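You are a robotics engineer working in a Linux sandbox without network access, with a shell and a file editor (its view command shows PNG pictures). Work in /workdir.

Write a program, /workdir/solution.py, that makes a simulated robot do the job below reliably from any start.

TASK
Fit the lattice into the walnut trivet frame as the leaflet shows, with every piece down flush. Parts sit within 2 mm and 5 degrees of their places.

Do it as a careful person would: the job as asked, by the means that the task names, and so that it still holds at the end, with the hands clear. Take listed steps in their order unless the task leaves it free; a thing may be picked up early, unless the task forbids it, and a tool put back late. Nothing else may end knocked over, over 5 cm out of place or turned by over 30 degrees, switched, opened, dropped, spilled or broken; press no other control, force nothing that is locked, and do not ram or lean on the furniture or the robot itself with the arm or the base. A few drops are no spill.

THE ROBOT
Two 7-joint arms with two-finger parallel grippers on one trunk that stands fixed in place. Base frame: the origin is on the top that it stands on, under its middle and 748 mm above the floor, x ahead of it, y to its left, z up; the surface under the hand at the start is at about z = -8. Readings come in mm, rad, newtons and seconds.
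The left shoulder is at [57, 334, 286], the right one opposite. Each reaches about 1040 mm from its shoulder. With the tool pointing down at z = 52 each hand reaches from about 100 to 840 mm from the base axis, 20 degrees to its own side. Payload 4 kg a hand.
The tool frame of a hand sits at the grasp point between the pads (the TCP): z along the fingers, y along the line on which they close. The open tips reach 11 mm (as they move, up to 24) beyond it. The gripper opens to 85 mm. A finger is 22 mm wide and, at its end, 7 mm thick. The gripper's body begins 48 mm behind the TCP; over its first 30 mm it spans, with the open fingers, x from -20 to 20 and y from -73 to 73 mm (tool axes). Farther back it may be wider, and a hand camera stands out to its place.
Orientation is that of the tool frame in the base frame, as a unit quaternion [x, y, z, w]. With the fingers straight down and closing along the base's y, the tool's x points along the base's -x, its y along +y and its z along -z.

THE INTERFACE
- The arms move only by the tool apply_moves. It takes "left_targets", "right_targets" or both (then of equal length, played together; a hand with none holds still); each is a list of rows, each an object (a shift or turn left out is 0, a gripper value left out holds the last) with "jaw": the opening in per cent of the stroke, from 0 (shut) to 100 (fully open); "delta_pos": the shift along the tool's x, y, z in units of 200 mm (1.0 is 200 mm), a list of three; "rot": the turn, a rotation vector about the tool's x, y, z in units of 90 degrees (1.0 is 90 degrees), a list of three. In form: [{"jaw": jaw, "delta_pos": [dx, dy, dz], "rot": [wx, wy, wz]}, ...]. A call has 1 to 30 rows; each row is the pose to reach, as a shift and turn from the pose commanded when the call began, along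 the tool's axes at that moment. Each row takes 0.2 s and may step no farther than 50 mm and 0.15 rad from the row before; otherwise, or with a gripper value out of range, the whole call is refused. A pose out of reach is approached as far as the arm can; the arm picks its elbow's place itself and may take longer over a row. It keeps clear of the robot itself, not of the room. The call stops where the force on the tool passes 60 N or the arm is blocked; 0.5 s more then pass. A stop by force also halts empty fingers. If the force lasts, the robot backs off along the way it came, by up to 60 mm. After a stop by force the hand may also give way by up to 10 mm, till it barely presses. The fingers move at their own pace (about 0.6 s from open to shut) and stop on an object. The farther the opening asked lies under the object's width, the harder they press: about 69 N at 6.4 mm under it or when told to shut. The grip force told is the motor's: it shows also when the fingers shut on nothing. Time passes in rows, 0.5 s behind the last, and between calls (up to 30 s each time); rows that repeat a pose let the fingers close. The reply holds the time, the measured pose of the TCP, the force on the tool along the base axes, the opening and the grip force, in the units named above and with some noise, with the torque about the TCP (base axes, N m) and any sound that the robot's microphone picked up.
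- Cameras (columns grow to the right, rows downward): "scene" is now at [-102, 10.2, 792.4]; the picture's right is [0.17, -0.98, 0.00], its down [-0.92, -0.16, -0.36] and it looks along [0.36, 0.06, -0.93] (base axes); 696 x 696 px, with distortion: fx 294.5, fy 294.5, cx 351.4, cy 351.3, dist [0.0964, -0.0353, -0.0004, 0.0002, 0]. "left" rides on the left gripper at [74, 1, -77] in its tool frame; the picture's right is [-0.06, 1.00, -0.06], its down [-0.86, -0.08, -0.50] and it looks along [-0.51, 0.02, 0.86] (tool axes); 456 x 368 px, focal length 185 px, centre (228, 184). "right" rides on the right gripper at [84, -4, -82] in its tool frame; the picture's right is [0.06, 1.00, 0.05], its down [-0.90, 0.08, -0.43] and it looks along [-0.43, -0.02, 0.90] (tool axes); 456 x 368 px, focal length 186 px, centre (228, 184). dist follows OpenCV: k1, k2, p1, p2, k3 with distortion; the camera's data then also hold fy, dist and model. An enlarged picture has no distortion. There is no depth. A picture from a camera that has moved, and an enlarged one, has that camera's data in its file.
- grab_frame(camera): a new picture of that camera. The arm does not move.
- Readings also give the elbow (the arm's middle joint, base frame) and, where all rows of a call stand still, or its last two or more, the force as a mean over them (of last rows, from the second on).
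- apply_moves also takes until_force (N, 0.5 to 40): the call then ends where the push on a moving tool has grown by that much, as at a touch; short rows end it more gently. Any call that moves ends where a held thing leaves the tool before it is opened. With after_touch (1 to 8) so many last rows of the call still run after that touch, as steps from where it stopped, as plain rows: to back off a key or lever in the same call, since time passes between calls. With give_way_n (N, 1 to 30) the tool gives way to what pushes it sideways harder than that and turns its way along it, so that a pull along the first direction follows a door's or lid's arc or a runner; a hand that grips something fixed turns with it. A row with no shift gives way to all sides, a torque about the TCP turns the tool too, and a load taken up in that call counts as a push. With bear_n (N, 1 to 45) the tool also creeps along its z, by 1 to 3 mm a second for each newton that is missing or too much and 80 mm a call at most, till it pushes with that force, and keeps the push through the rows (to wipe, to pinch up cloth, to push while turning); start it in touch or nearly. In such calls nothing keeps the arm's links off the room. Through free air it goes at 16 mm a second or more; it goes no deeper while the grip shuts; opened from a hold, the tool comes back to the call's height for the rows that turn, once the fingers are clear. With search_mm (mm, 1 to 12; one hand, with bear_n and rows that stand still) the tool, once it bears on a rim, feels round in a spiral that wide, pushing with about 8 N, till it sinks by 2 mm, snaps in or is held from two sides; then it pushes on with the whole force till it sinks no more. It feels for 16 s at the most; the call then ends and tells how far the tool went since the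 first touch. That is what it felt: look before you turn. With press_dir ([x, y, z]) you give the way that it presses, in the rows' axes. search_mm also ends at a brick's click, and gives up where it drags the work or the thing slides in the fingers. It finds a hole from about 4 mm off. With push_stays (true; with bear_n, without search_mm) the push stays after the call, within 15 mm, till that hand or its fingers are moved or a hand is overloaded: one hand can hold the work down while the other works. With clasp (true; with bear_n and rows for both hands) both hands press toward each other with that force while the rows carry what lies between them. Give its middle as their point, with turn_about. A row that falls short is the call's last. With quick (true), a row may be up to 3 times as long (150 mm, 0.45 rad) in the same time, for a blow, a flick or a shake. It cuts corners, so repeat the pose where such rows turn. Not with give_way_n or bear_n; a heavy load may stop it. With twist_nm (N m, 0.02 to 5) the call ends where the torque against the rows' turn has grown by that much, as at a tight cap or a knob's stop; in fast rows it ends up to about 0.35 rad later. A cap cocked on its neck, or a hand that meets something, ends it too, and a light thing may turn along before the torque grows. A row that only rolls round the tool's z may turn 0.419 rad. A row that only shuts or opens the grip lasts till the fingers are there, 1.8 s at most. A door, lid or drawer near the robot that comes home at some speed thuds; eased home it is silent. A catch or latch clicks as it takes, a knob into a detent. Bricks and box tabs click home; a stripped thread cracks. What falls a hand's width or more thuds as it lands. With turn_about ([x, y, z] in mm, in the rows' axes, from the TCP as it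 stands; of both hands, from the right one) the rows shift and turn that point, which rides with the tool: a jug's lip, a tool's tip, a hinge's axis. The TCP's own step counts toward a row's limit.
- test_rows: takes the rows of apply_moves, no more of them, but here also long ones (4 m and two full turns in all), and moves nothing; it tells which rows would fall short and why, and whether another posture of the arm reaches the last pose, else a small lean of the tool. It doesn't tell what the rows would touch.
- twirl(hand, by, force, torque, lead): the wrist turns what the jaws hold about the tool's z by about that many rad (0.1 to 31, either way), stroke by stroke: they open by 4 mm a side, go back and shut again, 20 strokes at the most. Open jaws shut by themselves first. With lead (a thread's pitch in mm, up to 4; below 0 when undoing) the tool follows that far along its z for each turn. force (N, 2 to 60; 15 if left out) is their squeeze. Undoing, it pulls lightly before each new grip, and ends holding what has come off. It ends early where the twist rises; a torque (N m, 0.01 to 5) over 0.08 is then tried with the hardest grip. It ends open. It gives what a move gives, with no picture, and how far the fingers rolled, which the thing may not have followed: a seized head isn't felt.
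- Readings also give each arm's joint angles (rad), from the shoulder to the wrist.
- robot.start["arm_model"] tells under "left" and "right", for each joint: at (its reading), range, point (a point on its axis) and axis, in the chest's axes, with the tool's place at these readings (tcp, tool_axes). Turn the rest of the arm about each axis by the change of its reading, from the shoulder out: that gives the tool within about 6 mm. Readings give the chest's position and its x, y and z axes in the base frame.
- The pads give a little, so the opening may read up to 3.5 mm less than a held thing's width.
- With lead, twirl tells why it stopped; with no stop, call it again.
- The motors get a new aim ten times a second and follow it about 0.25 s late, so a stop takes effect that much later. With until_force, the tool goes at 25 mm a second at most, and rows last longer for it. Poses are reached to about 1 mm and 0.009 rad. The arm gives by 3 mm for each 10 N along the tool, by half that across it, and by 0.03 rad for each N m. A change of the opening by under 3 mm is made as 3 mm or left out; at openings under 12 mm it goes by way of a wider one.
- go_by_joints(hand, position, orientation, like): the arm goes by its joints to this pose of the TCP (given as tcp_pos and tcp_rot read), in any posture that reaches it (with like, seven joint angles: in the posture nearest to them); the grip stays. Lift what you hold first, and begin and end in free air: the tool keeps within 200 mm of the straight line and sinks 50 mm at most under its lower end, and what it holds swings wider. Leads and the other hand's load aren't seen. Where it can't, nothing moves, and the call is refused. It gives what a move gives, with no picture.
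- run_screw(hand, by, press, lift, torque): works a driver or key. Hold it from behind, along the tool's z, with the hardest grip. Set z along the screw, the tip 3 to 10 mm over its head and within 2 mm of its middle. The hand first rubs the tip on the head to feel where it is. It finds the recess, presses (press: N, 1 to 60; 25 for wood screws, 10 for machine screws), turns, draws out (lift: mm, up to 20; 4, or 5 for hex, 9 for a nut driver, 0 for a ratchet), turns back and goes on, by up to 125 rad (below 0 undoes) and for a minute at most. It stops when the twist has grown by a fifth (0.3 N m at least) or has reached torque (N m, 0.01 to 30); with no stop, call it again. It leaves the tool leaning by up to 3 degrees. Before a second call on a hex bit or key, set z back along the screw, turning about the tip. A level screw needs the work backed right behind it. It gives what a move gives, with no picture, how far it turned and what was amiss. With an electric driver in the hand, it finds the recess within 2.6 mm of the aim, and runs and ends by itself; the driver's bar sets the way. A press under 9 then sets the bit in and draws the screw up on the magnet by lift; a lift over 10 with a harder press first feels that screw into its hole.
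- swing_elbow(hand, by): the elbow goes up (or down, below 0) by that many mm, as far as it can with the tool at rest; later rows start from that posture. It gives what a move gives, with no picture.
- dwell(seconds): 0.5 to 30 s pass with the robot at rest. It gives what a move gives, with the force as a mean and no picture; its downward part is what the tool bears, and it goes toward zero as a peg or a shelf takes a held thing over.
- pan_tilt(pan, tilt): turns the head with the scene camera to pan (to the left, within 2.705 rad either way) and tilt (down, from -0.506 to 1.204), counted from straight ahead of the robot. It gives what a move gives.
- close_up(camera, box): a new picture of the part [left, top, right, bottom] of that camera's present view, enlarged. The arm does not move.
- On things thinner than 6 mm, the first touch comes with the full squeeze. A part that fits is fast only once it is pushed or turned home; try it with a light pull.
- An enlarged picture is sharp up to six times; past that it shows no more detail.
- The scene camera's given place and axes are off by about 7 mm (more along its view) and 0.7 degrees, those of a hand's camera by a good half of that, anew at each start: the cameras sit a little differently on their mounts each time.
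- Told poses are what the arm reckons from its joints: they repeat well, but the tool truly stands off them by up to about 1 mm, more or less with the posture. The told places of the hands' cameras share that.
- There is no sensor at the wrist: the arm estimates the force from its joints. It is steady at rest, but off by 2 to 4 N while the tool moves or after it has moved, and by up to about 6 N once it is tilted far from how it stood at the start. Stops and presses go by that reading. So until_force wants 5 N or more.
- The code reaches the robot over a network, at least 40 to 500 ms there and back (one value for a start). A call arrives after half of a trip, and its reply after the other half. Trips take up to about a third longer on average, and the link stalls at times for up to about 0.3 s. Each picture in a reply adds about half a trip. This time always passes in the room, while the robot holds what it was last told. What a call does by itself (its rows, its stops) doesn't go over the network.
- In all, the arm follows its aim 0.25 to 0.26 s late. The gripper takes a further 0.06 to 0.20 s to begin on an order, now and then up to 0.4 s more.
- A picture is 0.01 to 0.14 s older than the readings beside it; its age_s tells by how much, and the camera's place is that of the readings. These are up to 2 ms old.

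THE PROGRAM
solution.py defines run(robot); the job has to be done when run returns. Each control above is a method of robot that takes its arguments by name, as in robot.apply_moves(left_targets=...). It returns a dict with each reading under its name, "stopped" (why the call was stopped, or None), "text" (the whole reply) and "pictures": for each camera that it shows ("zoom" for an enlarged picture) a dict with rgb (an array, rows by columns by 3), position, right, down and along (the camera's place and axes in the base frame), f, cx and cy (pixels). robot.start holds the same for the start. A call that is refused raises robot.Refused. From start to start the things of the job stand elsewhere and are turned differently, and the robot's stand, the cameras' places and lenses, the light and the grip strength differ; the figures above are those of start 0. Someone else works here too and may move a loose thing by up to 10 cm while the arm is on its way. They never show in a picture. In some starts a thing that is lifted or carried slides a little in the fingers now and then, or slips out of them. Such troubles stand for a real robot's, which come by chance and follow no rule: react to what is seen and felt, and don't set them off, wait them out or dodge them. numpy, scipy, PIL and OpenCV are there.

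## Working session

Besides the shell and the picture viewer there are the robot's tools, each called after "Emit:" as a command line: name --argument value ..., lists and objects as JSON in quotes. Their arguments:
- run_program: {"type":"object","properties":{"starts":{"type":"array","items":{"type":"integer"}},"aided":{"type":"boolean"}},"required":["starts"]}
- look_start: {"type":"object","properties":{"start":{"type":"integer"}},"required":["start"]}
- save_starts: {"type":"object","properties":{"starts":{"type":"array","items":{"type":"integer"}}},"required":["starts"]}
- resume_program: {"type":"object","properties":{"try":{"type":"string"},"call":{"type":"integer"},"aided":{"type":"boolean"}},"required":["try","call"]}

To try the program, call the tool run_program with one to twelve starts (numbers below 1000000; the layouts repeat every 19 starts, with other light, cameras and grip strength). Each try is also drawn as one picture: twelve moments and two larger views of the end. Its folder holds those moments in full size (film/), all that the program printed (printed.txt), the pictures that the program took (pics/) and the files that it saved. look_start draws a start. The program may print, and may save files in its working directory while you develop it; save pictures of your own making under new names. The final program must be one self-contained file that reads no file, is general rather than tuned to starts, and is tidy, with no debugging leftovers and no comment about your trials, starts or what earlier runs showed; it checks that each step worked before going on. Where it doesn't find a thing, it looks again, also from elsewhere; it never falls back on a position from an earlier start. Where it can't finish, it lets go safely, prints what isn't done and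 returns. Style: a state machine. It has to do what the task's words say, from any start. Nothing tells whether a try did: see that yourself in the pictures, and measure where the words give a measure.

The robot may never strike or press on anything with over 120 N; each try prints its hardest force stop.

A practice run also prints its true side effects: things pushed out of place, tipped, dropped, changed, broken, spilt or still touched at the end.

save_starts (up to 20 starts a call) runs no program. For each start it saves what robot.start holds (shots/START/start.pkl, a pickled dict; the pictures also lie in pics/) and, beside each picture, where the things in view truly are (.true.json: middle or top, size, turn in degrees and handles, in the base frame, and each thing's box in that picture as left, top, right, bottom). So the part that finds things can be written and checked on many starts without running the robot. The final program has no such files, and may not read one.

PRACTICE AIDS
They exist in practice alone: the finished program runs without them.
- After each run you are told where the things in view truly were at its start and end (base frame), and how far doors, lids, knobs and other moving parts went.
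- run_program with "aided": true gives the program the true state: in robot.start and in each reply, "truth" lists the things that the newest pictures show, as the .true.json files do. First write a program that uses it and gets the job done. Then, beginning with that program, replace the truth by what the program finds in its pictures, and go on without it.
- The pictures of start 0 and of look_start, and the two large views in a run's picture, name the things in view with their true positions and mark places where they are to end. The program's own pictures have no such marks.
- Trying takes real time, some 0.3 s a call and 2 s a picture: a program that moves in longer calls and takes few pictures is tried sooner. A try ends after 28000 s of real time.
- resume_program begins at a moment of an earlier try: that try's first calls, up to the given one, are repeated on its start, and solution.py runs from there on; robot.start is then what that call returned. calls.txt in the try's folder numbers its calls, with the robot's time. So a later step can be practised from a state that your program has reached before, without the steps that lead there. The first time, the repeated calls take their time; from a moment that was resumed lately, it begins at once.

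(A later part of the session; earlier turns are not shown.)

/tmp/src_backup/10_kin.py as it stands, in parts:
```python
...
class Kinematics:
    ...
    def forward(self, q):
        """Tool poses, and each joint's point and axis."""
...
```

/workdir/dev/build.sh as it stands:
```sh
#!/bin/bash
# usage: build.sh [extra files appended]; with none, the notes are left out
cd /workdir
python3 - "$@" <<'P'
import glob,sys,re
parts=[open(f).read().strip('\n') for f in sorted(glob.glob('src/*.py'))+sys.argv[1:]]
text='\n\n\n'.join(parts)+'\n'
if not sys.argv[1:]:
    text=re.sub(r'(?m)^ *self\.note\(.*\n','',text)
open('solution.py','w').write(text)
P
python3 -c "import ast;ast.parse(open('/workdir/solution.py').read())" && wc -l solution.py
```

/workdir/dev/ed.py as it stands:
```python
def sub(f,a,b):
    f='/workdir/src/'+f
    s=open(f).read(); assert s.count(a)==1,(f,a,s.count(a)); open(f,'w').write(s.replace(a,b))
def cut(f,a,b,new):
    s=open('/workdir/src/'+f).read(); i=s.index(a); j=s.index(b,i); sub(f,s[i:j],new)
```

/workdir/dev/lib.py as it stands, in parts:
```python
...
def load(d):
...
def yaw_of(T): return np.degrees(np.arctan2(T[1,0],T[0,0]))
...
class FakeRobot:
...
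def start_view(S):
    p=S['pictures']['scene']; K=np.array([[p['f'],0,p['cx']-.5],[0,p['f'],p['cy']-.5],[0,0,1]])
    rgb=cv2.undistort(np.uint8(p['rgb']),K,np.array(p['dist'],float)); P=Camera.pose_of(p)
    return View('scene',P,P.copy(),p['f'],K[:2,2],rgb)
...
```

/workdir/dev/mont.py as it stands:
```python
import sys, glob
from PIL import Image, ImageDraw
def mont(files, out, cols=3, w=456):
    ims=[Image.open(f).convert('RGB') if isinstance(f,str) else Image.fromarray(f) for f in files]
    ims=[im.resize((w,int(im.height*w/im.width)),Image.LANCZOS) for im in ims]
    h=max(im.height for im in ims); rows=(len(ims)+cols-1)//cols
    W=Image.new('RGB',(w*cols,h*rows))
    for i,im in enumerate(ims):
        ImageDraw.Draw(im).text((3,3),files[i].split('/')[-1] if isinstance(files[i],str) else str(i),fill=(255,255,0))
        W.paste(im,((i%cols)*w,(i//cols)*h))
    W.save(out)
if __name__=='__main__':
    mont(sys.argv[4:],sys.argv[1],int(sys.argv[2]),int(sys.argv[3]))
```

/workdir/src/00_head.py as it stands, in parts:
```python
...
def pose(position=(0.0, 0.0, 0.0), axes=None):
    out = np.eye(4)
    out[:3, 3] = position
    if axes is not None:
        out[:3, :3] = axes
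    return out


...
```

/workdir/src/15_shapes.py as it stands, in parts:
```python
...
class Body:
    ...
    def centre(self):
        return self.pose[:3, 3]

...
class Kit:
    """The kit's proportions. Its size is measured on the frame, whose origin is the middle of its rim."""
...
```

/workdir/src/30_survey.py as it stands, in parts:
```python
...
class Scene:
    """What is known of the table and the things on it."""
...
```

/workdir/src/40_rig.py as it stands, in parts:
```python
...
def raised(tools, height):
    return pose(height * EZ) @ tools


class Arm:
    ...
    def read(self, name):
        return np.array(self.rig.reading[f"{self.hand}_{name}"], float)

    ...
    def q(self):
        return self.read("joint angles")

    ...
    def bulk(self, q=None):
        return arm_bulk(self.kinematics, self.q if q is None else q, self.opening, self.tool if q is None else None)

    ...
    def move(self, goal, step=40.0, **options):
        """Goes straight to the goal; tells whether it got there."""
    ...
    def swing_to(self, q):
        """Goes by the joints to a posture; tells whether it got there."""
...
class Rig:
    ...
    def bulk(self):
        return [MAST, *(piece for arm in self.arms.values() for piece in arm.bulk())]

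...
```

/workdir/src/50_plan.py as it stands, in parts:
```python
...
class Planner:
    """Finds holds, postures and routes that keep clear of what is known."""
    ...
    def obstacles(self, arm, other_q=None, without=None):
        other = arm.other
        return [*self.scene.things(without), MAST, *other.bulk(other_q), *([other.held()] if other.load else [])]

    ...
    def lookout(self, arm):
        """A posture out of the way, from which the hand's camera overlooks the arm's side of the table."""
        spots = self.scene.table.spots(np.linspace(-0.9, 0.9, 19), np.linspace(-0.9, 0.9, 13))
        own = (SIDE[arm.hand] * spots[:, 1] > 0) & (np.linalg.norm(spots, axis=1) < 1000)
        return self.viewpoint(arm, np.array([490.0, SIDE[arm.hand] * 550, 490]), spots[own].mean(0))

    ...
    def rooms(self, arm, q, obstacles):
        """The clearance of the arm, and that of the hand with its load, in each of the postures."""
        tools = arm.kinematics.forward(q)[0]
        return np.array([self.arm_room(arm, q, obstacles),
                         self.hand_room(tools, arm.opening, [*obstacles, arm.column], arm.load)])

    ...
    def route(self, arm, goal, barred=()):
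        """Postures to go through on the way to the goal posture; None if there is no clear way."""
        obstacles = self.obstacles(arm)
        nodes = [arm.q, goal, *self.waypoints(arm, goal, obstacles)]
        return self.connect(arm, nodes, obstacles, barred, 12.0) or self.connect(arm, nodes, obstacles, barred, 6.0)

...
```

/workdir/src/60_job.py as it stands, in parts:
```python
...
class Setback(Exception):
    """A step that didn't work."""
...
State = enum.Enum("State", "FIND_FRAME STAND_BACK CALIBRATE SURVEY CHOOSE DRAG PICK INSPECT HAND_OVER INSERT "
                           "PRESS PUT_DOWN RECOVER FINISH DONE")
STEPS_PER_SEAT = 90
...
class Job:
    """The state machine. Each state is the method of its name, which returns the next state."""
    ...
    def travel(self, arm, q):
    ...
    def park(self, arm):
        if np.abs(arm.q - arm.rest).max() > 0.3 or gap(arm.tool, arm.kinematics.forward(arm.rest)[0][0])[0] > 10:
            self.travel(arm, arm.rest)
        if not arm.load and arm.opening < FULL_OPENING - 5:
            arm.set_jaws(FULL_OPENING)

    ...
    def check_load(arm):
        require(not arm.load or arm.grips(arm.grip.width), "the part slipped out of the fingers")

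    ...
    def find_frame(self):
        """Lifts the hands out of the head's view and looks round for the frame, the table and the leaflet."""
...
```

```bash
cd /workdir && cat src/60_job.py
```

```text
# ---------------------------------------------------------------- the job

class Setback(Exception):
    """A step that didn't work."""


def require(condition, trouble):
    if not condition:
        raise Setback(trouble)


State = enum.Enum("State", "FIND_FRAME STAND_BACK CALIBRATE SURVEY CHOOSE DRAG PICK INSPECT HAND_OVER INSERT "
                           "PRESS PUT_DOWN RECOVER FINISH DONE")

STEPS_PER_SEAT = 90
SETBACKS_PER_HOLD = 3
SETBACKS_PER_SPOT = 5
SLIDES = sorted({*itertools.product((0, 4, -4, 9, -9), (0, 4), (0, 5, -5, 10, -10)),
                 *itertools.product((0, 4, -4), (0,), range(-60, 61, 5))}, key=np.linalg.norm)
WIGGLES = ((0, 0), (1, 0), (-1, 0), (0, 1), (0, -1), (1, -1), (1, 1), (-1, 1), (-1, -1), (-2, 0), (2, 0))


class Job:
    """The state machine. Each state is the method of its name, which returns the next state."""

    def __init__(self, robot):
        self.rig, self.troubles = Rig(robot), (Setback, robot.Refused, cv2.error, ValueError, LookupError)
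        self.arms = list(self.rig.arms.values())
        self.scene = self.planner = self.way = self.shift = None
        self.failed_picks, self.failed_handovers, self.jammed, self.in_the_way = [], [], [], []
        self.setbacks_with_load, self.surveyed = 0, False

    def run(self):
        state, steps, most_fitted = State.FIND_FRAME, 0, 0
        while state is not State.DONE:
            try:
                state = getattr(self, state.name.lower())()
            except self.troubles as trouble:
                print(f"{state.name}: {trouble}")
                state = State.RECOVER
            fitted = len(self.scene.fitted) if self.scene else 0
            steps, most_fitted = 0 if fitted > most_fitted else steps + 1, max(fitted, most_fitted)
            if steps == STEPS_PER_SEAT and state is not State.DONE:
                state = State.FINISH

    # ------------------------------------------------------------ shared steps

    @property
    def seat(self):
        return next((seat for seat in self.scene.seats if not seat.part), None)

    def seat_for(self, part):
        """The next seat, if the part is to go straight there."""
        clear = all(stray is part or stray not in self.scene.loose for stray in self.in_the_way)
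        return self.seat if clear and part.kind == self.seat.kind else None

    def plan_fetch(self, parts):
        """Settles the way to get one of the parts, and gives the state that does it; None if there is no way."""
        ways = [self.planner.pickup(arm, part, self.seat_for(part), self.failed_picks)
                for arm in self.arms for part in parts]
        self.way = min(filter(None, ways), default=NO_WAY, key=lambda way: (
            way.cost + 0.4 * (way.arm is not self.arm) + 3 * count_at(self.scene.unconfirmed, way.part)))
        if not self.way or len(self.failed_picks) >= 4:
            for part in parts:
                way, self.shift = self.planner.drag(part, self.seat_for(part))
                if way:
                    self.way, self.failed_picks = way, []
                    return State.DRAG
        return State.PICK if self.way else None

    def travel(self, arm, q):
        barred = []
        while len(barred) < 4 and (route := self.planner.route(arm, q, barred)):
            for via in route:
                start, there = arm.q, arm.swing_to(via)
                self.check_load(arm)
                if not there:
                    if np.abs(arm.q - start).max() > 0.02:
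                        arm.swing_to(start)
                    barred.append((start, via))
                    break
            else:
                return
        raise Setback(f"the {arm.hand} arm has no clear way")

    def park(self, arm):
        if np.abs(arm.q - arm.rest).max() > 0.3 or gap(arm.tool, arm.kinematics.forward(arm.rest)[0][0])[0] > 10:
            self.travel(arm, arm.rest)
        if not arm.load and arm.opening < FULL_OPENING - 5:
            arm.set_jaws(FULL_OPENING)

    def set_out(self, way):
        """Takes the other arm clear and brings the way's arm to where its approach begins."""
        self.park(way.arm.other)
        self.arm = way.arm
        self.arm.set_jaws(way.opening)
        self.travel(self.arm, way.q)

    def views_from(self, arm, q, points, grain):
        """A view of the points from the posture, if there is a posture and a way to it."""
        if q is None or not self.planner.route(arm, q):
            return []
        self.travel(arm, q)
        return [arm.look(points, grain)]

    def close_views(self, arm, points):
        return [arm.look(points, 0.25), self.rig.look(points, 0.5), arm.other.look(points, 0.5)]

    def measure_frame(self, views, others):
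        """Fits the frame to the first view, and the other views to the frame."""
        fit = Fit(self.scene.frame, views, spread((3, 3, 1.5), (0.3, 0.3, 1)), [*others, *self.scene.fitted],
                  [FIXED] + [spread(1.5, 0.1)] * (len(views) - 1)).align(3).refine(1.5, 1.0, 0.6)
        self.note("frame", fit, np.array(fit.supports()), inv(self.scene.frame.pose) @ fit.body.pose)
        require(fit.support() > 0.45, "the frame isn't seen where it was")
        return fit

    def measure_load(self, views, view_doubt):
        """Finds how the part lies in the fingers, in which it may have slid and turned."""
        arm, part = self.arm, self.arm.held()
        squeezed = np.abs(arm.load.pose[1, :3]) > 0.7
        doubt = spread(np.where(squeezed, 0.7, 3), np.where(squeezed, 4, 1.0))
        tips = arm.tool @ pose((tip_reach(arm.opening) - 4) * EZ)
        fits = []
        for x, z, swing in SLIDES:
            start = tips @ pose((x, 0, z), rot(swing / part.shape.half[0] * EY)) @ inv(tips) @ part.pose
            fit = Fit(part.at(start), views, doubt, view_doubt=[FIXED] + [view_doubt] * (len(views) - 1))
            fits.append((end_support(fit.refine(3, 2, 1.2, 0.8, 0.5)), fit))
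            if fits[-1][0] > 0.72:
                break
        support, fit = max(fits, key=lambda item: item[0])
        self.note("load", fit, support, len(fits), inv(part.pose) @ fit.body.pose)
        require(support > 0.5, "the part isn't seen in the fingers")
        arm.take(fit.body, arm.grip)

    @staticmethod
    def check_load(arm):
        require(not arm.load or arm.grips(arm.grip.width), "the part slipped out of the fingers")

    def close_on(self, way, part):
        """Shuts the fingers; tells whether they hold the part, and opens them again if not."""
        arm = way.arm
        arm.set_jaws(0)
        if not arm.grips(way.hold.width):
            arm.set_jaws(max(way.opening, arm.opening + 6))
            return False
        off_centre = apply(inv(arm.tool), part.centre)[1] * arm.tool[:3, 1]
        arm.take(part.at(pose(-off_centre) @ part.pose), way.hold)
        self.arm = arm
        return True

    @staticmethod
    def let_go(arm, play, distance):
        """Opens the fingers a little and draws them off the part."""
        away = pose(distance * arm.held().pose[:3, :3] @ arm.grip.outward)
        arm.set_jaws(max(arm.grip.width + play, RELEASE_OPENING))
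        arm.load = None
        arm.move(away @ arm.aim, step=12)

    # ------------------------------------------------------------ states

    def find_frame(self):
        """Lifts the hands out of the head's view and looks round for the frame, the table and the leaflet."""
        for arm in self.arms:
            arm.move(raised(arm.aim, max(440 - arm.aim[2, 3], 0)))
        for pan, tilt in ((0.0, 1.1), (0.3, 0.95), (-0.3, 0.95), (0.0, 1.2)):
            self.rig.turn_head(pan, tilt)
            view = self.rig.look(SURROUNDINGS, 1.1)
            if (found := find_frame(view)) and (fit := fit_jig(*found, [view])).support() > 0.45:
                self.scene = Scene(Kit(found[1] * fit.scale), fit.body.pose, fit.views)
                self.planner = Planner(self.rig, self.scene)
                self.note("first", fit, fit.support(), self.scene.table.pose, self.scene.table.half, self.scene.leaflet.pose)
                return State.STAND_BACK
        print("The frame can't be found.")
        return State.FINISH

    def stand_back(self):
        """Gives each arm a place to wait that suits this room."""
        for arm in self.arms:
            lookout = self.planner.lookout(arm)
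            arm.rest = arm.q if lookout is None else lookout
            self.note("rest", None, arm.rest, arm.kinematics.forward(arm.rest)[0][0])
        for arm in sorted(self.arms, key=lambda arm: not self.planner.route(arm, arm.rest)):
            self.park(arm)
        return State.CALIBRATE

    def calibrate(self):
        """Views of the frame from several sides tell its size and place, and how the cameras sit on their mounts."""
        jig, views = self.scene.jig, []
        for arm in self.arms:
            out = jig.centre - arm.kinematics.points[0]
            for yaw, tilt in ((-1.3, 0.0), (1.3, -0.4), (1.3, 0.5)):
                facing = tool_down(jig.centre, np.arctan2(out[1], out[0]) + np.pi + SIDE[arm.hand] * yaw)
                tools = np.array([facing @ turn(share * tilt * EY) @ pose((-30, 0, -distance))
                                  for distance in (150, 200, 260) for share in (1, 0.5)])
                q = self.planner.clear_posture(arm, tools, np.arange(len(tools)))
                views += self.views_from(arm, q, jig.corners(15), 0.4)
            self.park(arm)
        views = [eye.look(jig.corners(30), 0.6) for eye in (self.rig, *self.arms)] + views
        frame_pose, scale = jig.pose, self.scene.kit.scale
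        for count in (3, len(views)):
            fit = fit_jig(frame_pose, scale, views[:count])
            frame_pose, scale = fit.body.pose, scale * fit.scale
        self.note("cal", fit, np.array(fit.supports()), scale, frame_pose)
        require(fit.support() > 0.55, "the cameras don't agree on the frame")
        for name in fit.cameras:
            self.rig.cameras[name].correction = self.rig.cameras[name].correction @ fit.mount(name)
        self.scene.set_frame(Kit(scale), frame_pose)
        self.rig.calibrated = True
        return State.SURVEY

    def survey(self):
        """Looks over the whole table, and from further places if parts are missing."""
        scene = self.scene
        for arm in (self.arm, self.arm.other):
            self.park(arm)
        whole = scene.table.spots((-1.05, 0, 1.05), (-1.05, 0, 1.05))
        views = [eye.look(whole, 0.65) for eye in (self.rig, *self.arms)]
        fit = Fit(scene.jig, views, FIXED, scene.fitted, spread(0.7, 0.08)).refine(2, 1, 0.7)
        if fit.support() < 0.4:
            return State.FIND_FRAME
        views = fit.views
        scene.find_fixtures(views)
        complete = scene.take_stock(views)
        self.note("survey", fit, np.array(fit.supports()), len(scene.loose))
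        spots = [scene.jig.centre, 170 * EX, *sorted(scene.table.spots((-0.62, 0, 0.62), 0.5), key=np.linalg.norm)]
        for pair in np.reshape(spots, (-1, 2, 3)):
            if not complete:
                for spot in pair:
                    arm = self.rig.arms["left" if spot[1] > 0 else "right"]
                    q = self.planner.viewpoint(arm, spot + 400 * EZ, spot)
                    views = views + self.views_from(arm, q, spot + block(320, 320, (0,)), 0.6)
                    self.park(arm)
                complete = scene.take_stock(views)
                self.note("more", None, len(scene.loose))
        self.surveyed = True
        return State.CHOOSE

    def choose(self):
        """Picks the part to handle next: first what lies in the way of the lattice, then one for the next seat."""
        scene, seat = self.scene, self.seat
        if seat is None:
            return State.FINISH if self.surveyed else State.SURVEY
        for part in scene.loose:
            if seat.has_entered(scene.frame.pose, part) and not count_at(self.jammed, part):
                self.jammed.append(part.pose)
                scene.loose.remove(part)
                return State.PRESS
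        self.in_the_way = scene.strays()
        if state := self.plan_fetch(self.in_the_way):
            return state
        self.in_the_way, matching = [], [part for part in scene.loose if part.kind == seat.kind]
        if state := self.plan_fetch(matching):
            return state
        if not self.surveyed:
            return State.SURVEY
        print(f"No part for the {seat.name} can be {'reached' if matching else 'found'}.")
        return State.FINISH

    def drag(self):
        """Draws a part out from where the fingers can't get round it."""
        arm, tool, self.surveyed = self.way.arm, self.way.target, False
        self.set_out(self.way)
        arm.move(raised(tool, 6), until_force=6)
        arm.move(raised(tool, -4), step=1.2, until_force=6)
        self.note("drag", None, self.shift, inv(tool) @ arm.tool)
        require(abs(arm.tool[2, 3] - tool[2, 3]) < 3, "the finger didn't come down on the part")
        arm.move(pose(self.shift) @ arm.aim, step=4, bear_n=5)
        self.note("dragged", None, inv(tool) @ arm.tool)
        arm.move(raised(arm.aim, HOVER), step=12)
        return State.SURVEY

    def pick(self):
        """Looks at the part from just above it, then takes it."""
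        way, self.surveyed = self.way, False
        arm, hold, part = way.arm, way.hold, way.part
        self.failed_picks.append((arm.hand, way.target @ hold.tool))
        self.set_out(way)
        fit = self.scene.refit(part, [arm.look(part.corners(15), 0.3), self.rig.look(part.corners(15), 0.5)])
        self.note("pre", fit, end_support(fit), inv(part.pose) @ fit.body.pose)
        if end_support(fit) < 0.45:
            self.scene.unconfirmed.append(part.pose)
            raise Setback("the part isn't where it was")
        if gap(part.pose, fit.body.pose)[1] > 20:
            part.pose = fit.body.pose
            return State.CHOOSE
        target = fit.body.pose @ inv(part.pose) @ way.target
        require(arm.move(target @ hold.backed_off(32), step=20), "the hand didn't get over the part")
        if arm.move(target @ hold.backed_off(4 * hold.to_ground), until_force=7) and hold.to_ground:
            arm.move(target @ hold.backed_off(-3), step=1.2, until_force=6)
        self.note("at", None, inv(target @ hold.tool) @ arm.tool)
        require(gap(arm.tool, target @ hold.backed_off(-1))[0] < 3.8, "the fingers met something on the way down")
        require(self.close_on(way, part.at(target)), "the fingers didn't close on the part")
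        self.scene.loose.remove(part)
        self.setbacks_with_load, self.failed_handovers = 0, []
        arm.move(raised(arm.aim, HOVER), step=15)
        self.check_load(arm)
        return State.INSPECT

    def inspect(self):
        """Looks at the part in the fingers, and decides whether this hold will do."""
        arm = self.arm
        self.measure_load(self.close_views(arm, arm.held().corners(22)), spread(1, 0.08))
        if not self.seat_for(arm.load):
            return State.PUT_DOWN
        self.way = self.planner.seatings(arm, [arm.grip], self.seat)[0]
        return State.INSERT if self.way else State.HAND_OVER

    def hand_over(self):
        """Passes the part to the other hand, which takes it the way it has to go in."""
        giver, taker = self.arm, self.arm.other
        ways = self.planner.handover(giver, self.seat, self.failed_handovers)
        require(ways, "the hands have no place to meet")
        give, take = ways
        self.failed_handovers.append(take.hold)
        self.note("meet", None, give.target, take.hold.tool, giver.grip.tool)
        self.travel(giver, give.q)
        taker.set_jaws(take.opening)
        self.travel(taker, take.q)
        self.check_load(giver)
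        self.measure_load(self.close_views(taker, giver.held().corners(22)), spread(1, 0.08))
        part = giver.held()
        if not (taker.move(part.pose @ take.hold.backed_off(40), step=20)
                and taker.move(part.pose @ take.hold.tool, until_force=7) and self.close_on(take, part)):
            taker.move(part.pose @ take.hold.backed_off(HOVER), step=15)
            self.park(taker)
            raise Setback("the other hand didn't get hold of the part")
        self.note("both", None, giver.read("ft_force"))
        self.let_go(giver, 10, HOVER)
        self.park(giver)
        self.check_load(taker)
        return State.INSPECT

    def insert(self):
        """Measures the part against the frame just above its seat, and lowers it in."""
        arm, scene, height = self.arm, self.scene, self.scene.kit.height
        self.park(arm.other)
        self.travel(arm, self.way.q)
        arm.move(raised(self.way.target @ arm.grip.tool, height + 16), step=20)
        self.check_load(arm)
        views = self.close_views(arm, np.concatenate([scene.frame.corners(8), arm.held().corners(15)]))
        fit = self.measure_frame(views, [arm.held()])
        self.measure_load(fit.views, spread(0.2, 0.01))
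        tool = self.seat.nearest(fit.body.pose, self.way.target) @ arm.grip.tool
        lifts = np.arange(0.0, height - 3)
        rooms = self.planner.hand_room(np.array([raised(tool, lift) for lift in lifts]), RELEASE_OPENING,
                                       [fit.body, *scene.fitted])
        goal = raised(tool, lifts[rooms < 1.2].max(initial=-0.5) + 1)
        require(arm.move(raised(tool, height + 4), step=8), "the hand didn't get over the seat")
        for x, y in WIGGLES:
            aside = pose(1.3 * self.way.target[:3, :2] @ (x, y))
            if x or y:
                arm.move(aside @ raised(tool, arm.tool[2, 3] - tool[2, 3] + 2), step=2)
            there = arm.move(aside @ goal, step=2, until_force=8)
            self.note("down", None, there, inv(tool) @ goal, inv(tool) @ arm.tool)
            self.check_load(arm)
            if there or arm.tool[2, 3] - tool[2, 3] < 0.35 * height:
                break
        else:
            raise Setback("the part doesn't go into its seat")
        self.let_go(arm, 0, 34)
        return State.PRESS

    def press(self):
        """Feels the rim's height with a finger tip, presses the part down to it and looks that it is in place."""
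        scene, seat, kit, self.surveyed = self.scene, self.seat, self.scene.kit, False
        part = Body(kit.parts[seat.kind], scene.frame.pose @ seat.pose, seat.kind)
        tops = apply(part.pose, kit.press_spots[seat.kind]) + kit.height / 2 * EZ
        rims = sorted(apply(scene.frame.pose, kit.rim_spots), key=lambda spot: np.linalg.norm(spot - tops[0]))
        for rim, arm in itertools.product(rims, (self.arm, self.arm.other)):
            if way := self.planner.fingertip(arm, [rim, *tops], part):
                break
        require(way, "no hand can press the part")
        self.set_out(way)
        heights = []
        for tool in (pose(point - rim) @ way.target for point in (rim, *tops)):
            arm.move(raised(tool, 20))
            for force in (12, 30):
                arm.move(raised(tool, -2 - force / 3), step=2, until_force=force)
                if not heights or arm.tool[2, 3] - heights[0] < 0.7:
                    break
            heights.append(arm.tool[2, 3])
            self.note("press", None, inv(tool) @ arm.tool)
            arm.move(raised(tool, 20 if len(heights) <= len(tops) else HOVER))
        proud = max(heights[1:]) - heights[0]
        corners = scene.frame.corners(8)
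        frame = self.measure_frame([arm.look(corners, 0.35), self.rig.look(corners, 0.6)], [part])
        part = part.at(frame.body.pose @ seat.pose)
        fit = Fit(part, frame.views, spread((2, 2, 0.5), (0.5, 1, 3)), [frame.body, *scene.fitted], FIXED)
        distance, angle = gap(part.pose, fit.refine(2, 1, 0.6).body.pose)
        self.note("seated", fit, fit.support(), proud, inv(part.pose) @ fit.body.pose)
        require(fit.support() > 0.5 and distance < 1.8 and angle < 4, f"the {seat.name} isn't seen in its place")
        require(abs(proud) < 1.5, f"the {seat.name} is {proud:.1f} mm off the rim's height")
        print(f"The {seat.name} is in.")
        seat.part, self.failed_picks, self.jammed = part, [], []
        return State.CHOOSE

    def put_down(self):
        """Sets the part on a clear spot of the table or, failing that, on what is below it."""
        arm = self.arm
        if self.setbacks_with_load < SETBACKS_PER_SPOT:
            self.park(arm.other)
            if way := self.planner.free_spot(arm):
                self.travel(arm, way.q)
        lowest = arm.held().corners()[:, 2].min()
        arm.move(raised(arm.aim, self.scene.table_z - 3 - lowest), step=3, until_force=6)
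        self.let_go(arm, 8, HOVER)
        return State.SURVEY

    def recover(self):
        """Gets the hands up off the work, then goes on from what they hold."""
        if not self.rig.calibrated:
            return State.FIND_FRAME
        for arm in self.arms:
            if arm.load and not arm.grips(arm.grip.width):
                arm.load = None
                arm.set_jaws(max(arm.opening + 6, RELEASE_OPENING))
            clear = self.planner.way_up(arm, self.scene.frame.centre[2] + 70)
            if gap(clear, arm.aim)[0] > 3:
                arm.move(clear, step=12)
        if not self.arm.load:
            return State.SURVEY
        self.setbacks_with_load += 1
        return State.INSPECT if self.setbacks_with_load < SETBACKS_PER_HOLD else State.PUT_DOWN

    def finish(self):
        """Lets go, takes the hands clear and tells what isn't done."""
        if self.scene is None:
            print("Not done: nothing is fitted.")
            return State.DONE
        for _ in range(SETBACKS_PER_SPOT + 2):
            try:
                if self.arm.load:
                    self.put_down()
                for arm in (self.arm, self.arm.other):
                    self.park(arm)
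                break
            except self.troubles as trouble:
                print(f"FINISH: {trouble}")
                self.setbacks_with_load += 1
        missing = [seat.name for seat in self.scene.seats if not seat.part]
        print("Not done: " + ", ".join(missing) + "." if missing else "Done: every piece is in and down flush.")
        return State.DONE


def run(robot):
    Job(robot).run()
```

```bash
cd /workdir && cat dev/lib.py dev/ed.py dev/first.py dev/trace.py dev/stat.py; ls shots
```

```text
import glob, pickle, time, sys, os, json
for _f in sorted(glob.glob('/workdir/src/*.py')):
    exec(compile(open(_f).read(), _f, 'exec'))
np.set_printoptions(precision=2, suppress=True, linewidth=170)
sys.path.insert(0,'/workdir/dev')
from mont import mont
def load(d):
    D=pickle.load(open(d+'/data.pkl','rb')); V={}
    for v in D['views']:
        V[v['tag']]=View(v['camera'],v['told'],v['told'].copy(),v['f'],v['centre'],np.ascontiguousarray(cv2.imread(f"{d}/v_{v['tag']}.png")[...,::-1]))
        V[v['tag']].r=v['r']
    T=[]
    for t in D['truth']:
        if not any(u['name']==t['name'] and np.linalg.norm(np.subtract(u['centre'],t['centre']))<8 for u in T): T.append(t)
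    return V,T,D['start']
def overlay(view,bodies,others=(),box=None,k=1):
    im=view.rgb.copy(); lo=np.zeros(2)
    if box is not None:
        px=view.project(box)[0]; lo=np.clip(px.min(0),0,np.array(im.shape[1::-1])-20).astype(int); hi=np.maximum(px.max(0).astype(int),lo+20); im=im[lo[1]:hi[1],lo[0]:hi[0]]
    im=cv2.resize(im,None,fx=k,fy=k,interpolation=cv2.INTER_CUBIC)
    for b in bodies:
        o=Outline(view,b,[x for x in others if x is not b])
        if len(o.points)==0: continue
        o.place(b.pose)
        for p,a in zip(o.pixels,o.along):
            p=(p-lo+.5)*k-.5
            cv2.line(im,tuple(np.int32((p-1.5*a)*16).tolist()),tuple(np.int32((p+1.5*a)*16).tolist()),(0,255,255),1,cv2.LINE_AA,4)
    return im
def yaw_of(T): return np.degrees(np.arctan2(T[1,0],T[0,0]))
DIRS=sorted(glob.glob('/workdir/runs/008_*'),key=lambda d:int(d.split('start')[-1]))
def loadcal(d):
    V,T,S=load(d); c=pickle.load(open('/workdir/dev/cal.pkl','rb'))[d]
    for k in V: V[k].pose=c['views'][k]
    return V,T,S,Kit(c['s']),c['pose']
KIND={'long lattice strip':'strip','cherry corner brace':'cherry','red notched brace':'red'}
def add_blockers(V,S):
    K={h:Kinematics(S,h) for h in HANDS}
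    for v in V.values():
        v.blockers=[MAST]+[b for h in HANDS for b in arm_bulk(K[h],v.r[h+'_joint angles'],v.r[h+'_gripper_width'])]
def perr(p,kind,P):
    best=None
    for sym in [np.eye(4),turn(np.pi*EZ)]+([turn(np.pi*EX),turn(np.pi*EY)] if kind=='cherry' else []):
        g=gap(p.pose@sym,P)
        if best is None or g[1]<best[1]: best=g
    return best
class FakeRobot:
    Refused=Exception
    def __init__(s,start): s.start=start
def restore(f):
    D=pickle.load(open(f,'rb')); start=pickle.load(open(os.path.dirname(f)+'/start.pkl','rb'))
    job=Job(FakeRobot(start)); job.rig.reading=D['reading']; kit=Kit(D['scale']); sc=job.scene=Scene.__new__(Scene); sc.set_frame(kit,D['frame'])
    sc.unconfirmed=[]; sc.table=Table(*D['table']) if 'table' in D else Table(pose((*np.mean(D['span'],0),0))@turn(-np.pi/2*EZ),np.array([625.,430])); sc.plan=Plan(sc.table.spots(1,1),2.5); sc.table_area=np.uint8(sc.table.holds(sc.plan.cells(0),10)); sc.leaflet=Body(leaflet_shape(D['leaflet'][0]),D['leaflet'][1],'leaflet')
    sc.holders=[Body(kit.holders[i],p,'holder') for i,p in D['holders']]
    sc.loose=[Body(kit.parts[k],p,k) for k,p in D['loose']]
    for s,p in zip(sc.seats,D['fitted']): s.part=None if p is None else Body(kit.parts[s.kind],p,s.kind)
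    job.planner=Planner(job.rig,sc); job.seats=leaflet_steps(kit)
    for h,a in job.rig.arms.items():
        a.aim=a.tool; a.rest=D['rest'][h] if 'rest' in D else a.q
        if D['loads'][h]:
            k,p,w,o=D['loads'][h]; a.load=Body(kit.parts[k],p,k); a.grip=Hold(inv(p),o,w); job.arm=a
    job.note=lambda *a:None
    if 'views' in D:
        D['V']=[View(v['camera'],v['told'],v['origin'],v['f'],v['centre'],cv2.imdecode(v['jpg'],1),job.rig.bulk()) for v in D['views']]
        D['VF']=[replace(v,pose=u['pose']) for v,u in zip(D['V'],D['views'])]
    return job,D
def start_view(S):
    p=S['pictures']['scene']; K=np.array([[p['f'],0,p['cx']-.5],[0,p['f'],p['cy']-.5],[0,0,1]])
    rgb=cv2.undistort(np.uint8(p['rgb']),K,np.array(p['dist'],float)); P=Camera.pose_of(p)
    return View('scene',P,P.copy(),p['f'],K[:2,2],rgb)
def truth_of(n):
    T=[]
    for f in glob.glob(f'/workdir/shots/{n}/pics/*.true.json'):
        J=json.load(open(f)); J=J if isinstance(J,list) else J.get('things',J)
        for t in J:
            if not any(u['name']==t['name'] and np.linalg.norm(np.subtract(u['centre'],t['centre']))<8 for u in T): T.append(t)
    return T
def sub(f,a,b):
    f='/workdir/src/'+f
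    s=open(f).read(); assert s.count(a)==1,(f,a,s.count(a)); open(f,'w').write(s.replace(a,b))
def cut(f,a,b,new):
    s=open('/workdir/src/'+f).read(); i=s.index(a); j=s.index(b,i); sub(f,s[i:j],new)
exec(open('/workdir/dev/lib.py').read())
from multiprocessing import Pool
def one(n):
    cv2.setNumThreads(1)
    S=pickle.load(open(f'/workdir/shots/{n}/start.pkl','rb')); job=Job(FakeRobot(S)); v=start_view(S); v.blockers=job.rig.bulk()
    v=replace(v,rgb=cv2.resize(v.rgb,None,fx=2,fy=2,interpolation=cv2.INTER_CUBIC),f=2*v.f,centre=(v.centre+.5)*2-.5)
    T={t['name']:t for t in truth_of(n)}; F=T['walnut trivet frame']; L=T['trivet leaflet']
    t=time.time(); found=find_frame(v)
    if not found: return f'{n} no frame',None
    sc=Scene(Kit(found[1]),found[0],[v])
    lc=apply(sc.leaflet.pose,sc.leaflet.shape.middle); w=lambda a:(a+180)%360-180
    pickle.dump((sc.table.pose,sc.table.half),open(f'/workdir/shots/{n}/table.pkl','wb'))
    return '%6d frame %s %4.0f table %s %4.0f half %s leaf %s %4.0f w %4.0f holders %d t %.0f'%(n,(sc.frame.centre-F['centre'])[:2].round(),w(yaw_of(sc.frame.pose)-F['yaw']),sc.table.pose[:2,3].round(),yaw_of(sc.table.pose),sc.table.half.round(),(lc-L['centre'])[:2].round(),w(yaw_of(sc.leaflet.pose)-L['yaw']),2*sc.leaflet.shape.half[0]-L['size'][0],len(sc.holders),time.time()-t),None
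if __name__=='__main__':
    N=[int(a) for a in sys.argv[1:]] or sorted(map(int,os.listdir('/workdir/shots')),key=lambda n:(n%19,n))
    for r in Pool(4).imap(one,N): print(r[0])
import pickle, time, traceback
np.set_printoptions(precision=2, suppress=True, linewidth=200)
_out = open('o.txt', 'w'); _n = itertools.count()
def _P(*a): print(*a, file=_out, flush=True)
def _fmt(a):
    if isinstance(a, np.ndarray) and a.shape == (4, 4):
        return '<%s|%s>' % (' '.join('%.1f' % x for x in a[:3, 3]), ' '.join('%.1f' % x for x in np.degrees(rotvec(a))))
    return '%.2f' % a if isinstance(a, float) else str(a)
def _overlay(fit):
    ims = []
    for v in fit.views:
        k = min(2.0, 700 / max(v.rgb.shape[:2])); im = cv2.resize(v.rgb, None, fx=k, fy=k, interpolation=cv2.INTER_AREA if k < 1 else cv2.INTER_CUBIC)
        for o in fit.outlines:
            if o.view is v:
                for p, s in zip(o.pixels, o.support()):
                    cv2.circle(im, tuple(np.int32(((p + .5) * k - .5) * 16).tolist()), 14, (0, 255, 255) if s > .4 else (255, 0, 255), -1, cv2.LINE_AA, 4)
        ims.append(im)
    h = max(i.shape[0] for i in ims)
    return np.hstack([np.pad(i, ((0, h - i.shape[0]), (0, 4), (0, 0))) for i in ims])
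def _pack(v):
    return dict(camera=v.camera, told=v.told, pose=v.pose, f=v.f, centre=v.centre, jpg=cv2.imencode('.jpg', v.rgb, [cv2.IMWRITE_JPEG_QUALITY, 96, cv2.IMWRITE_JPEG_SAMPLING_FACTOR, cv2.IMWRITE_JPEG_SAMPLING_FACTOR_444])[1])
def _state(job):
    sc = job.scene
    return dict(reading={k: v for k, v in job.rig.reading.items() if k not in ('pictures', 'text')}, scale=sc.kit.scale, frame=sc.frame.pose, table=(sc.table.pose, sc.table.half), rest={h: a.rest for h, a in job.rig.arms.items()},
                leaflet=(2 * sc.leaflet.shape.half[0], sc.leaflet.pose), holders=[(sc.kit.holders.index(h.shape), h.pose) for h in sc.holders],
                loose=[(p.kind, p.pose) for p in sc.loose], fitted=[s.part and s.part.pose for s in sc.seats],
                loads={h: a.load and (a.load.kind, a.load.pose, a.grip.width, a.grip.outward) for h, a in job.rig.arms.items()})
def _note(job, tag, fit, *a):
    n = next(_n); arm = job.way.arm if job.way and tag in ('pre', 'at', 'touch') else job.arm
    _P('  %03d' % n, tag, *map(_fmt, a), *(('F', arm.read('ft_force').round(), 'w', arm.read('gripper_width')) if arm else ()))
    if fit is not None:
        cv2.imwrite('n%03d_%s.jpg' % (n, tag), _overlay(fit)[..., ::-1])
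        pickle.dump(dict(views=[dict(_pack(v), origin=o) for v, o in zip(fit.views, fit.origins)], kind=fit.body.kind, start=fit.start.pose, end=fit.body.pose, **_state(job)), open('n%03d_%s.pkl' % (n, tag), 'wb'))
Job.note = _note
def _wrap(name):
    f = getattr(Job, name)
    def g(job):
        t = time.process_time(); _P(name.upper(), 't=%.0f' % job.rig.reading['clock'])
        try:
            r = f(job)
        except Exception as e:
            _P('  !!', repr(e), '' if isinstance(e, Setback) else traceback.format_exc()); raise
        if name == 'survey':
            _P('  parts', ' '.join('%s%s' % (p.kind[0], p.centre.round().astype(int)) for p in job.scene.loose))
            pickle.dump(_state(job), open('n%03d_scene.pkl' % next(_n), 'wb'))
        if name == 'choose' and r is State.PICK:
            w = job.way; _P('  ->', job.seat.name, w.arm.hand, w.part.centre.round(), 'cost %.1f off %.0f lean %.0f w %.0f open %d' % (w.cost, w.hold.offset, np.degrees(np.arcsin(-w.hold.tool[0, 2])), w.hold.width, w.opening))
        if time.process_time() - t > 6: _P('  cpu %.0f' % (time.process_time() - t))
        return r
    setattr(Job, name, g)
for _s in State:
    if _s is not State.DONE: _wrap(_s.name.lower())
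_call = Rig.call
def _call2(rig, control, **k):
    try:
        r = _call(rig, control, **k)
    except Exception as e:
        _P('    refused', control, str(e)[:200]); raise
    extra = [l for l in rig.reading['text'].split('\n') if not l.startswith(('left', 'right', 'clock', 'chest', 'head'))]
    extra = [l for l in extra if 'as much as was asked' not in l and l.strip()]
    if extra: _P('    ', control, str(extra)[:330])
    return r
Rig.call = _call2
_run = run
def run(robot):
    pickle.dump(robot.start, open('start.pkl', 'wb'))
    _run(robot)
    r = robot.grab_frame(camera='scene')
    pickle.dump(r.get('truth'), open('end.pkl', 'wb'))
import sys,glob,re,numpy as np
run=sys.argv[1]
for f in sorted(glob.glob(f'/workdir/runs/{run}_*/o.txt'),key=lambda f:int(f.split('start')[-1].split('/')[0])):
    L=open(f).read().split('\n')
    def vals(tag,i): return [float(l.split()[i]) for l in L if len(l.split())>i and l.split()[1]==tag]
    fr=[float(re.findall(r'\[([\d.]+)',l)[0]) for l in L if ' frame [' in l]
    cnt=lambda s:sum(l.startswith(s) for l in L)
    print(f.split('/')[-2][4:].ljust(11),'pre %.2f load %.2f multi %d frame %.2f seat %.2f proud %.1f..%.1f'%(min(vals('pre',2),default=0),min(vals('load',2),default=0),sum(v>1 for v in vals('load',3)),min(fr,default=0),min(vals('seated',2),default=0),min(vals('seated',3),default=0),max(vals('seated',3),default=0)),
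      'downF',sum('down False' in l for l in L),'more',sum(' more ' in l for l in L),*[f'{s[:4]} {cnt(s)}' for s in('SURVEY','HAND','DRAG','PUT','RECOVER')],'refused',sum('refused' in l for l in L),'cpu',int(max([float(l.split()[1]) for l in L if l.startswith('  cpu')],default=0)))
0
1
10
11
11405
12
13
13306
14
15
15207
16
17
17108
18
19
1900
190000
2
22
25
28
29
3
32
36
38
380001
3801
4
44
47
48
5
51
55
570002
5702
6
7
7603
8
9
9504
```

```bash
cd /workdir && cat > /tmp/e.py <<'P'
exec(open('/workdir/dev/ed.py').read())
sub('60_job.py','''SETBACKS_PER_SPOT = 5
''','''SETBACKS_PER_SPOT = 5
MOST_SEARCHES = 4
MOST_BUMPS = 5
''')
sub('60_job.py','''        self.failed_picks, self.failed_handovers, self.jammed, self.in_the_way = [], [], [], []
        self.setbacks_with_load, self.surveyed = 0, False
''','''        self.failed_picks, self.failed_handovers, self.jammed, self.in_the_way, self.bumps = [], [], [], [], []
        self.setbacks_with_load, self.searches, self.surveyed = 0, 0, False
''')
sub('60_job.py','''            if steps == STEPS_PER_SEAT and state is not State.DONE:
''','''            hopeless = steps >= STEPS_PER_SEAT or len(self.bumps) >= MOST_BUMPS or self.searches > MOST_SEARCHES
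            if hopeless and state is not State.DONE:
''')
cut('60_job.py','    def travel(self','    def park(self','''    def travel(self, arm, q):
        """Takes the arm to a posture. A swing that has met something is never tried again."""
        barred = []
        while len(barred) < 4 and len(self.bumps) < MOST_BUMPS \\
                and (route := self.planner.route(arm, q, barred + self.bumps)):
            for via in route:
                start, there = arm.q, arm.swing_to(via)
                self.check_load(arm)
                if not there:
                    barred.append((start, via))
                    if np.abs(arm.q - start).max() > 0.02:
                        self.bumps += barred[-1:] * bool(self.rig.reading["stopped"])
                        arm.swing_to(start)
                    break
            else:
                return
        raise Setback(f"the {arm.hand} arm has no clear way")

''')
sub('60_job.py','''        for arm in self.arms:
            arm.move(raised(arm.aim, max(440''','''        self.searches += 1
        for arm in self.arms:
            arm.move(raised(arm.aim, max(440''')
P
python3 /tmp/e.py && cat > dev/look.py <<'P'
exec(open('/workdir/dev/lib.py').read())
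from multiprocessing import Pool
def one(n):
    cv2.setNumThreads(1)
    S=pickle.load(open(f'/workdir/shots/{n}/start.pkl','rb')); job=Job(FakeRobot(S)); v=start_view(S); v.blockers=job.rig.bulk()
    v=replace(v,rgb=cv2.resize(v.rgb,None,fx=2,fy=2,interpolation=cv2.INTER_CUBIC),f=2*v.f,centre=(v.centre+.5)*2-.5)
    found=find_frame(v); sc=job.scene=Scene(Kit(found[1]),found[0],[v]); P=job.planner=Planner(job.rig,sc)
    out='%d table %s %.0f frame %s\n'%(n,sc.table.pose[:2,3].round(),yaw_of(sc.table.pose),sc.frame.centre.round())
    for a in job.arms:
        t=time.time(); q=P.lookout(a)
        if q is None: out+=f'   {a.hand} none\n'; continue
        T=a.kinematics.forward(q)[0][0]; C=T@a.mount; r=P.route(a,q)
        out+='   %5s tcp %s cam %s along %s q %s route %s rooms %s now %s t %.1f\n'%(a.hand,T[:3,3].round(),C[:3,3].round(),C[:3,2],q,r and len(r),P.rooms(a,q[None],P.obstacles(a)).ravel().round(),P.rooms(a,a.q[None],P.obstacles(a)).ravel().round(),time.time()-t)
    return out
if __name__=='__main__':
    for r in Pool(2).imap(one,[int(a) for a in sys.argv[1:]]): print(r,end='')
P
python3 dev/look.py 0 3 28 47 10 29 13 32 17 36
```

```text
0 table [389.  -3.] -83 frame [378.  -4.  30.]
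    left tcp [425. 510. 415.] cam [490. 550. 490.] along [-0.41 -0.42 -0.81] q [-0.73  0.32 -0.    1.21 -0.37  1.78  0.54] route 1 rooms [30. 20.] now [30. 20.] t 0.6
   right tcp [ 416. -511.  409.] cam [ 490. -550.  490.] along [-0.33  0.42 -0.84] q [-0.75  0.31 -0.    1.25 -0.37  1.78  0.6 ] route 1 rooms [30. 20.] now [30. 20.] t 0.4
3 table [344.  61.] -86 frame [339.  62.  30.]
    left tcp [355. 463. 411.] cam [430. 490. 490.] along [-0.36 -0.32 -0.88] q [-0.68  0.11 -0.    1.45 -0.27  1.73  0.59] route 1 rooms [30. 20.] now [30. 20.] t 0.6
   right tcp [ 408. -503.  418.] cam [ 490. -550.  490.] along [-0.42  0.48 -0.77] q [-0.73  0.34 -0.    1.17 -0.35  1.89  0.54] route 1 rooms [30. 20.] now [30. 20.] t 0.4
28 table [402. 140.] -140 frame [393. 140.  33.]
    left tcp [435. 500. 410.] cam [490. 550. 490.] along [-0.3  -0.44 -0.85] q [-0.77  0.27 -0.    1.33 -0.47  1.67  0.6 ] route 1 rooms [30. 20.] now [30. 20.] t 0.6
   right tcp [ 243. -341.  411.] cam [ 310. -370.  490.] along [-0.27  0.34 -0.9 ] q [-0.61 -0.3  -0.    1.82 -0.32  1.73  0.53] route 1 rooms [30. 20.] now [30. 20.] t 0.5
47 table [379. 122.] -139 frame [381. 128.  33.]
    left tcp [426. 506. 405.] cam [490. 550. 490.] along [-0.29 -0.47 -0.83] q [-0.78  0.31 -0.    1.28 -0.44  1.75  0.62] route 1 rooms [30. 20.] now [30. 20.] t 0.5
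   right tcp [ 235. -338.  405.] cam [ 310. -370.  490.] along [-0.3   0.31 -0.9 ] q [-0.7  -0.32 -0.    1.87 -0.36  1.74  0.59] route 1 rooms [30. 20.] now [30. 20.] t 0.5
10 table [489.  28.] -173 frame [492.  32.  28.]
    left tcp [422. 499. 411.] cam [490. 550. 490.] along [-0.25 -0.56 -0.79] q [-0.8   0.35  0.    1.25 -0.49  1.82  0.63] route 1 rooms [30. 20.] now [30. 20.] t 0.4
   right tcp [ 452. -233.  409.] cam [ 490. -310.  490.] along [-0.24  0.38 -0.89] q [ 0.2   0.2   0.    1.31 -0.05  1.62 -1.26] route 1 rooms [30. 20.] now [13. 20.] t 0.5
29 table [503.  14.] -174 frame [501.  23.  28.]
    left tcp [417. 498. 415.] cam [490. 550. 490.] along [-0.24 -0.57 -0.78] q [-0.81  0.35  0.    1.24 -0.5   1.85  0.64] route 1 rooms [30. 20.] now [30. 20.] t 0.5
   right tcp [ 461. -235.  417.] cam [ 490. -310.  490.] along [-0.18  0.39 -0.9 ] q [ 0.15  0.18  0.    1.32 -0.11  1.57 -1.22] route 1 rooms [30. 20.] now [24. 20.] t 0.4
13 table [524.  -8.] -177 frame [522.  -1.  28.]
    left tcp [418. 435. 415.] cam [490. 490. 490.] along [-0.25 -0.49 -0.83] q [-0.68  0.25  0.    1.37 -0.5   1.77  0.56] route 1 rooms [30. 20.] now [30. 20.] t 0.7
   right tcp [ 403. -295.  416.] cam [ 430. -370.  490.] along [-0.08  0.46 -0.88] q [ 0.   -0.   -0.    1.52 -0.1   1.52 -1.08] route 1 rooms [30. 20.] now [ 2. 20.] t 0.5
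32 table [521.   0.] -176 frame [519.   5.  28.]
    left tcp [430. 485. 413.] cam [490. 550. 490.] along [-0.25 -0.57 -0.78] q [-0.81  0.31  0.    1.33 -0.56  1.76  0.61] route 1 rooms [30. 20.] now [30. 20.] t 0.5
   right tcp [ 458. -235.  417.] cam [ 490. -310.  490.] along [-0.2   0.36 -0.91] q [ 0.19  0.21  0.    1.27 -0.06  1.64 -1.25] route 1 rooms [30. 20.] now [-1. 20.] t 0.5
17 table [503.  61.] 4 frame [504.  59.  30.]
    left tcp [453. 302. 410.] cam [490. 370. 490.] along [-0.19 -0.42 -0.88] q [ 0.08  0.2   0.    1.3   0.02  1.65 -1.12] route 1 rooms [30. 20.] now [30. 20.] t 0.6
   right tcp [ 362. -440.  415.] cam [ 430. -490.  490.] along [-0.2   0.54 -0.82] q [-0.84  0.15  0.    1.53 -0.52  1.78  0.71] route 1 rooms [30. 20.] now [30. 20.] t 0.4
36 table [485.  71.] 5 frame [486.  65.  28.]
    left tcp [451. 301. 410.] cam [490. 370. 490.] along [-0.19 -0.42 -0.89] q [ 0.06  0.18  0.    1.33 -0.01  1.62 -1.12] route 1 rooms [30. 20.] now [ 5. 20.] t 0.5
   right tcp [ 418. -436.  423.] cam [ 490. -490.  490.] along [-0.29  0.52 -0.8 ] q [-0.7   0.27  0.    1.34 -0.52  1.81  0.53] route 1 rooms [30. 20.] now [30. 20.] t 0.6
```

```bash
cd /workdir && dev/build.sh dev/trace.py
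```

```text
2149 solution.py
```

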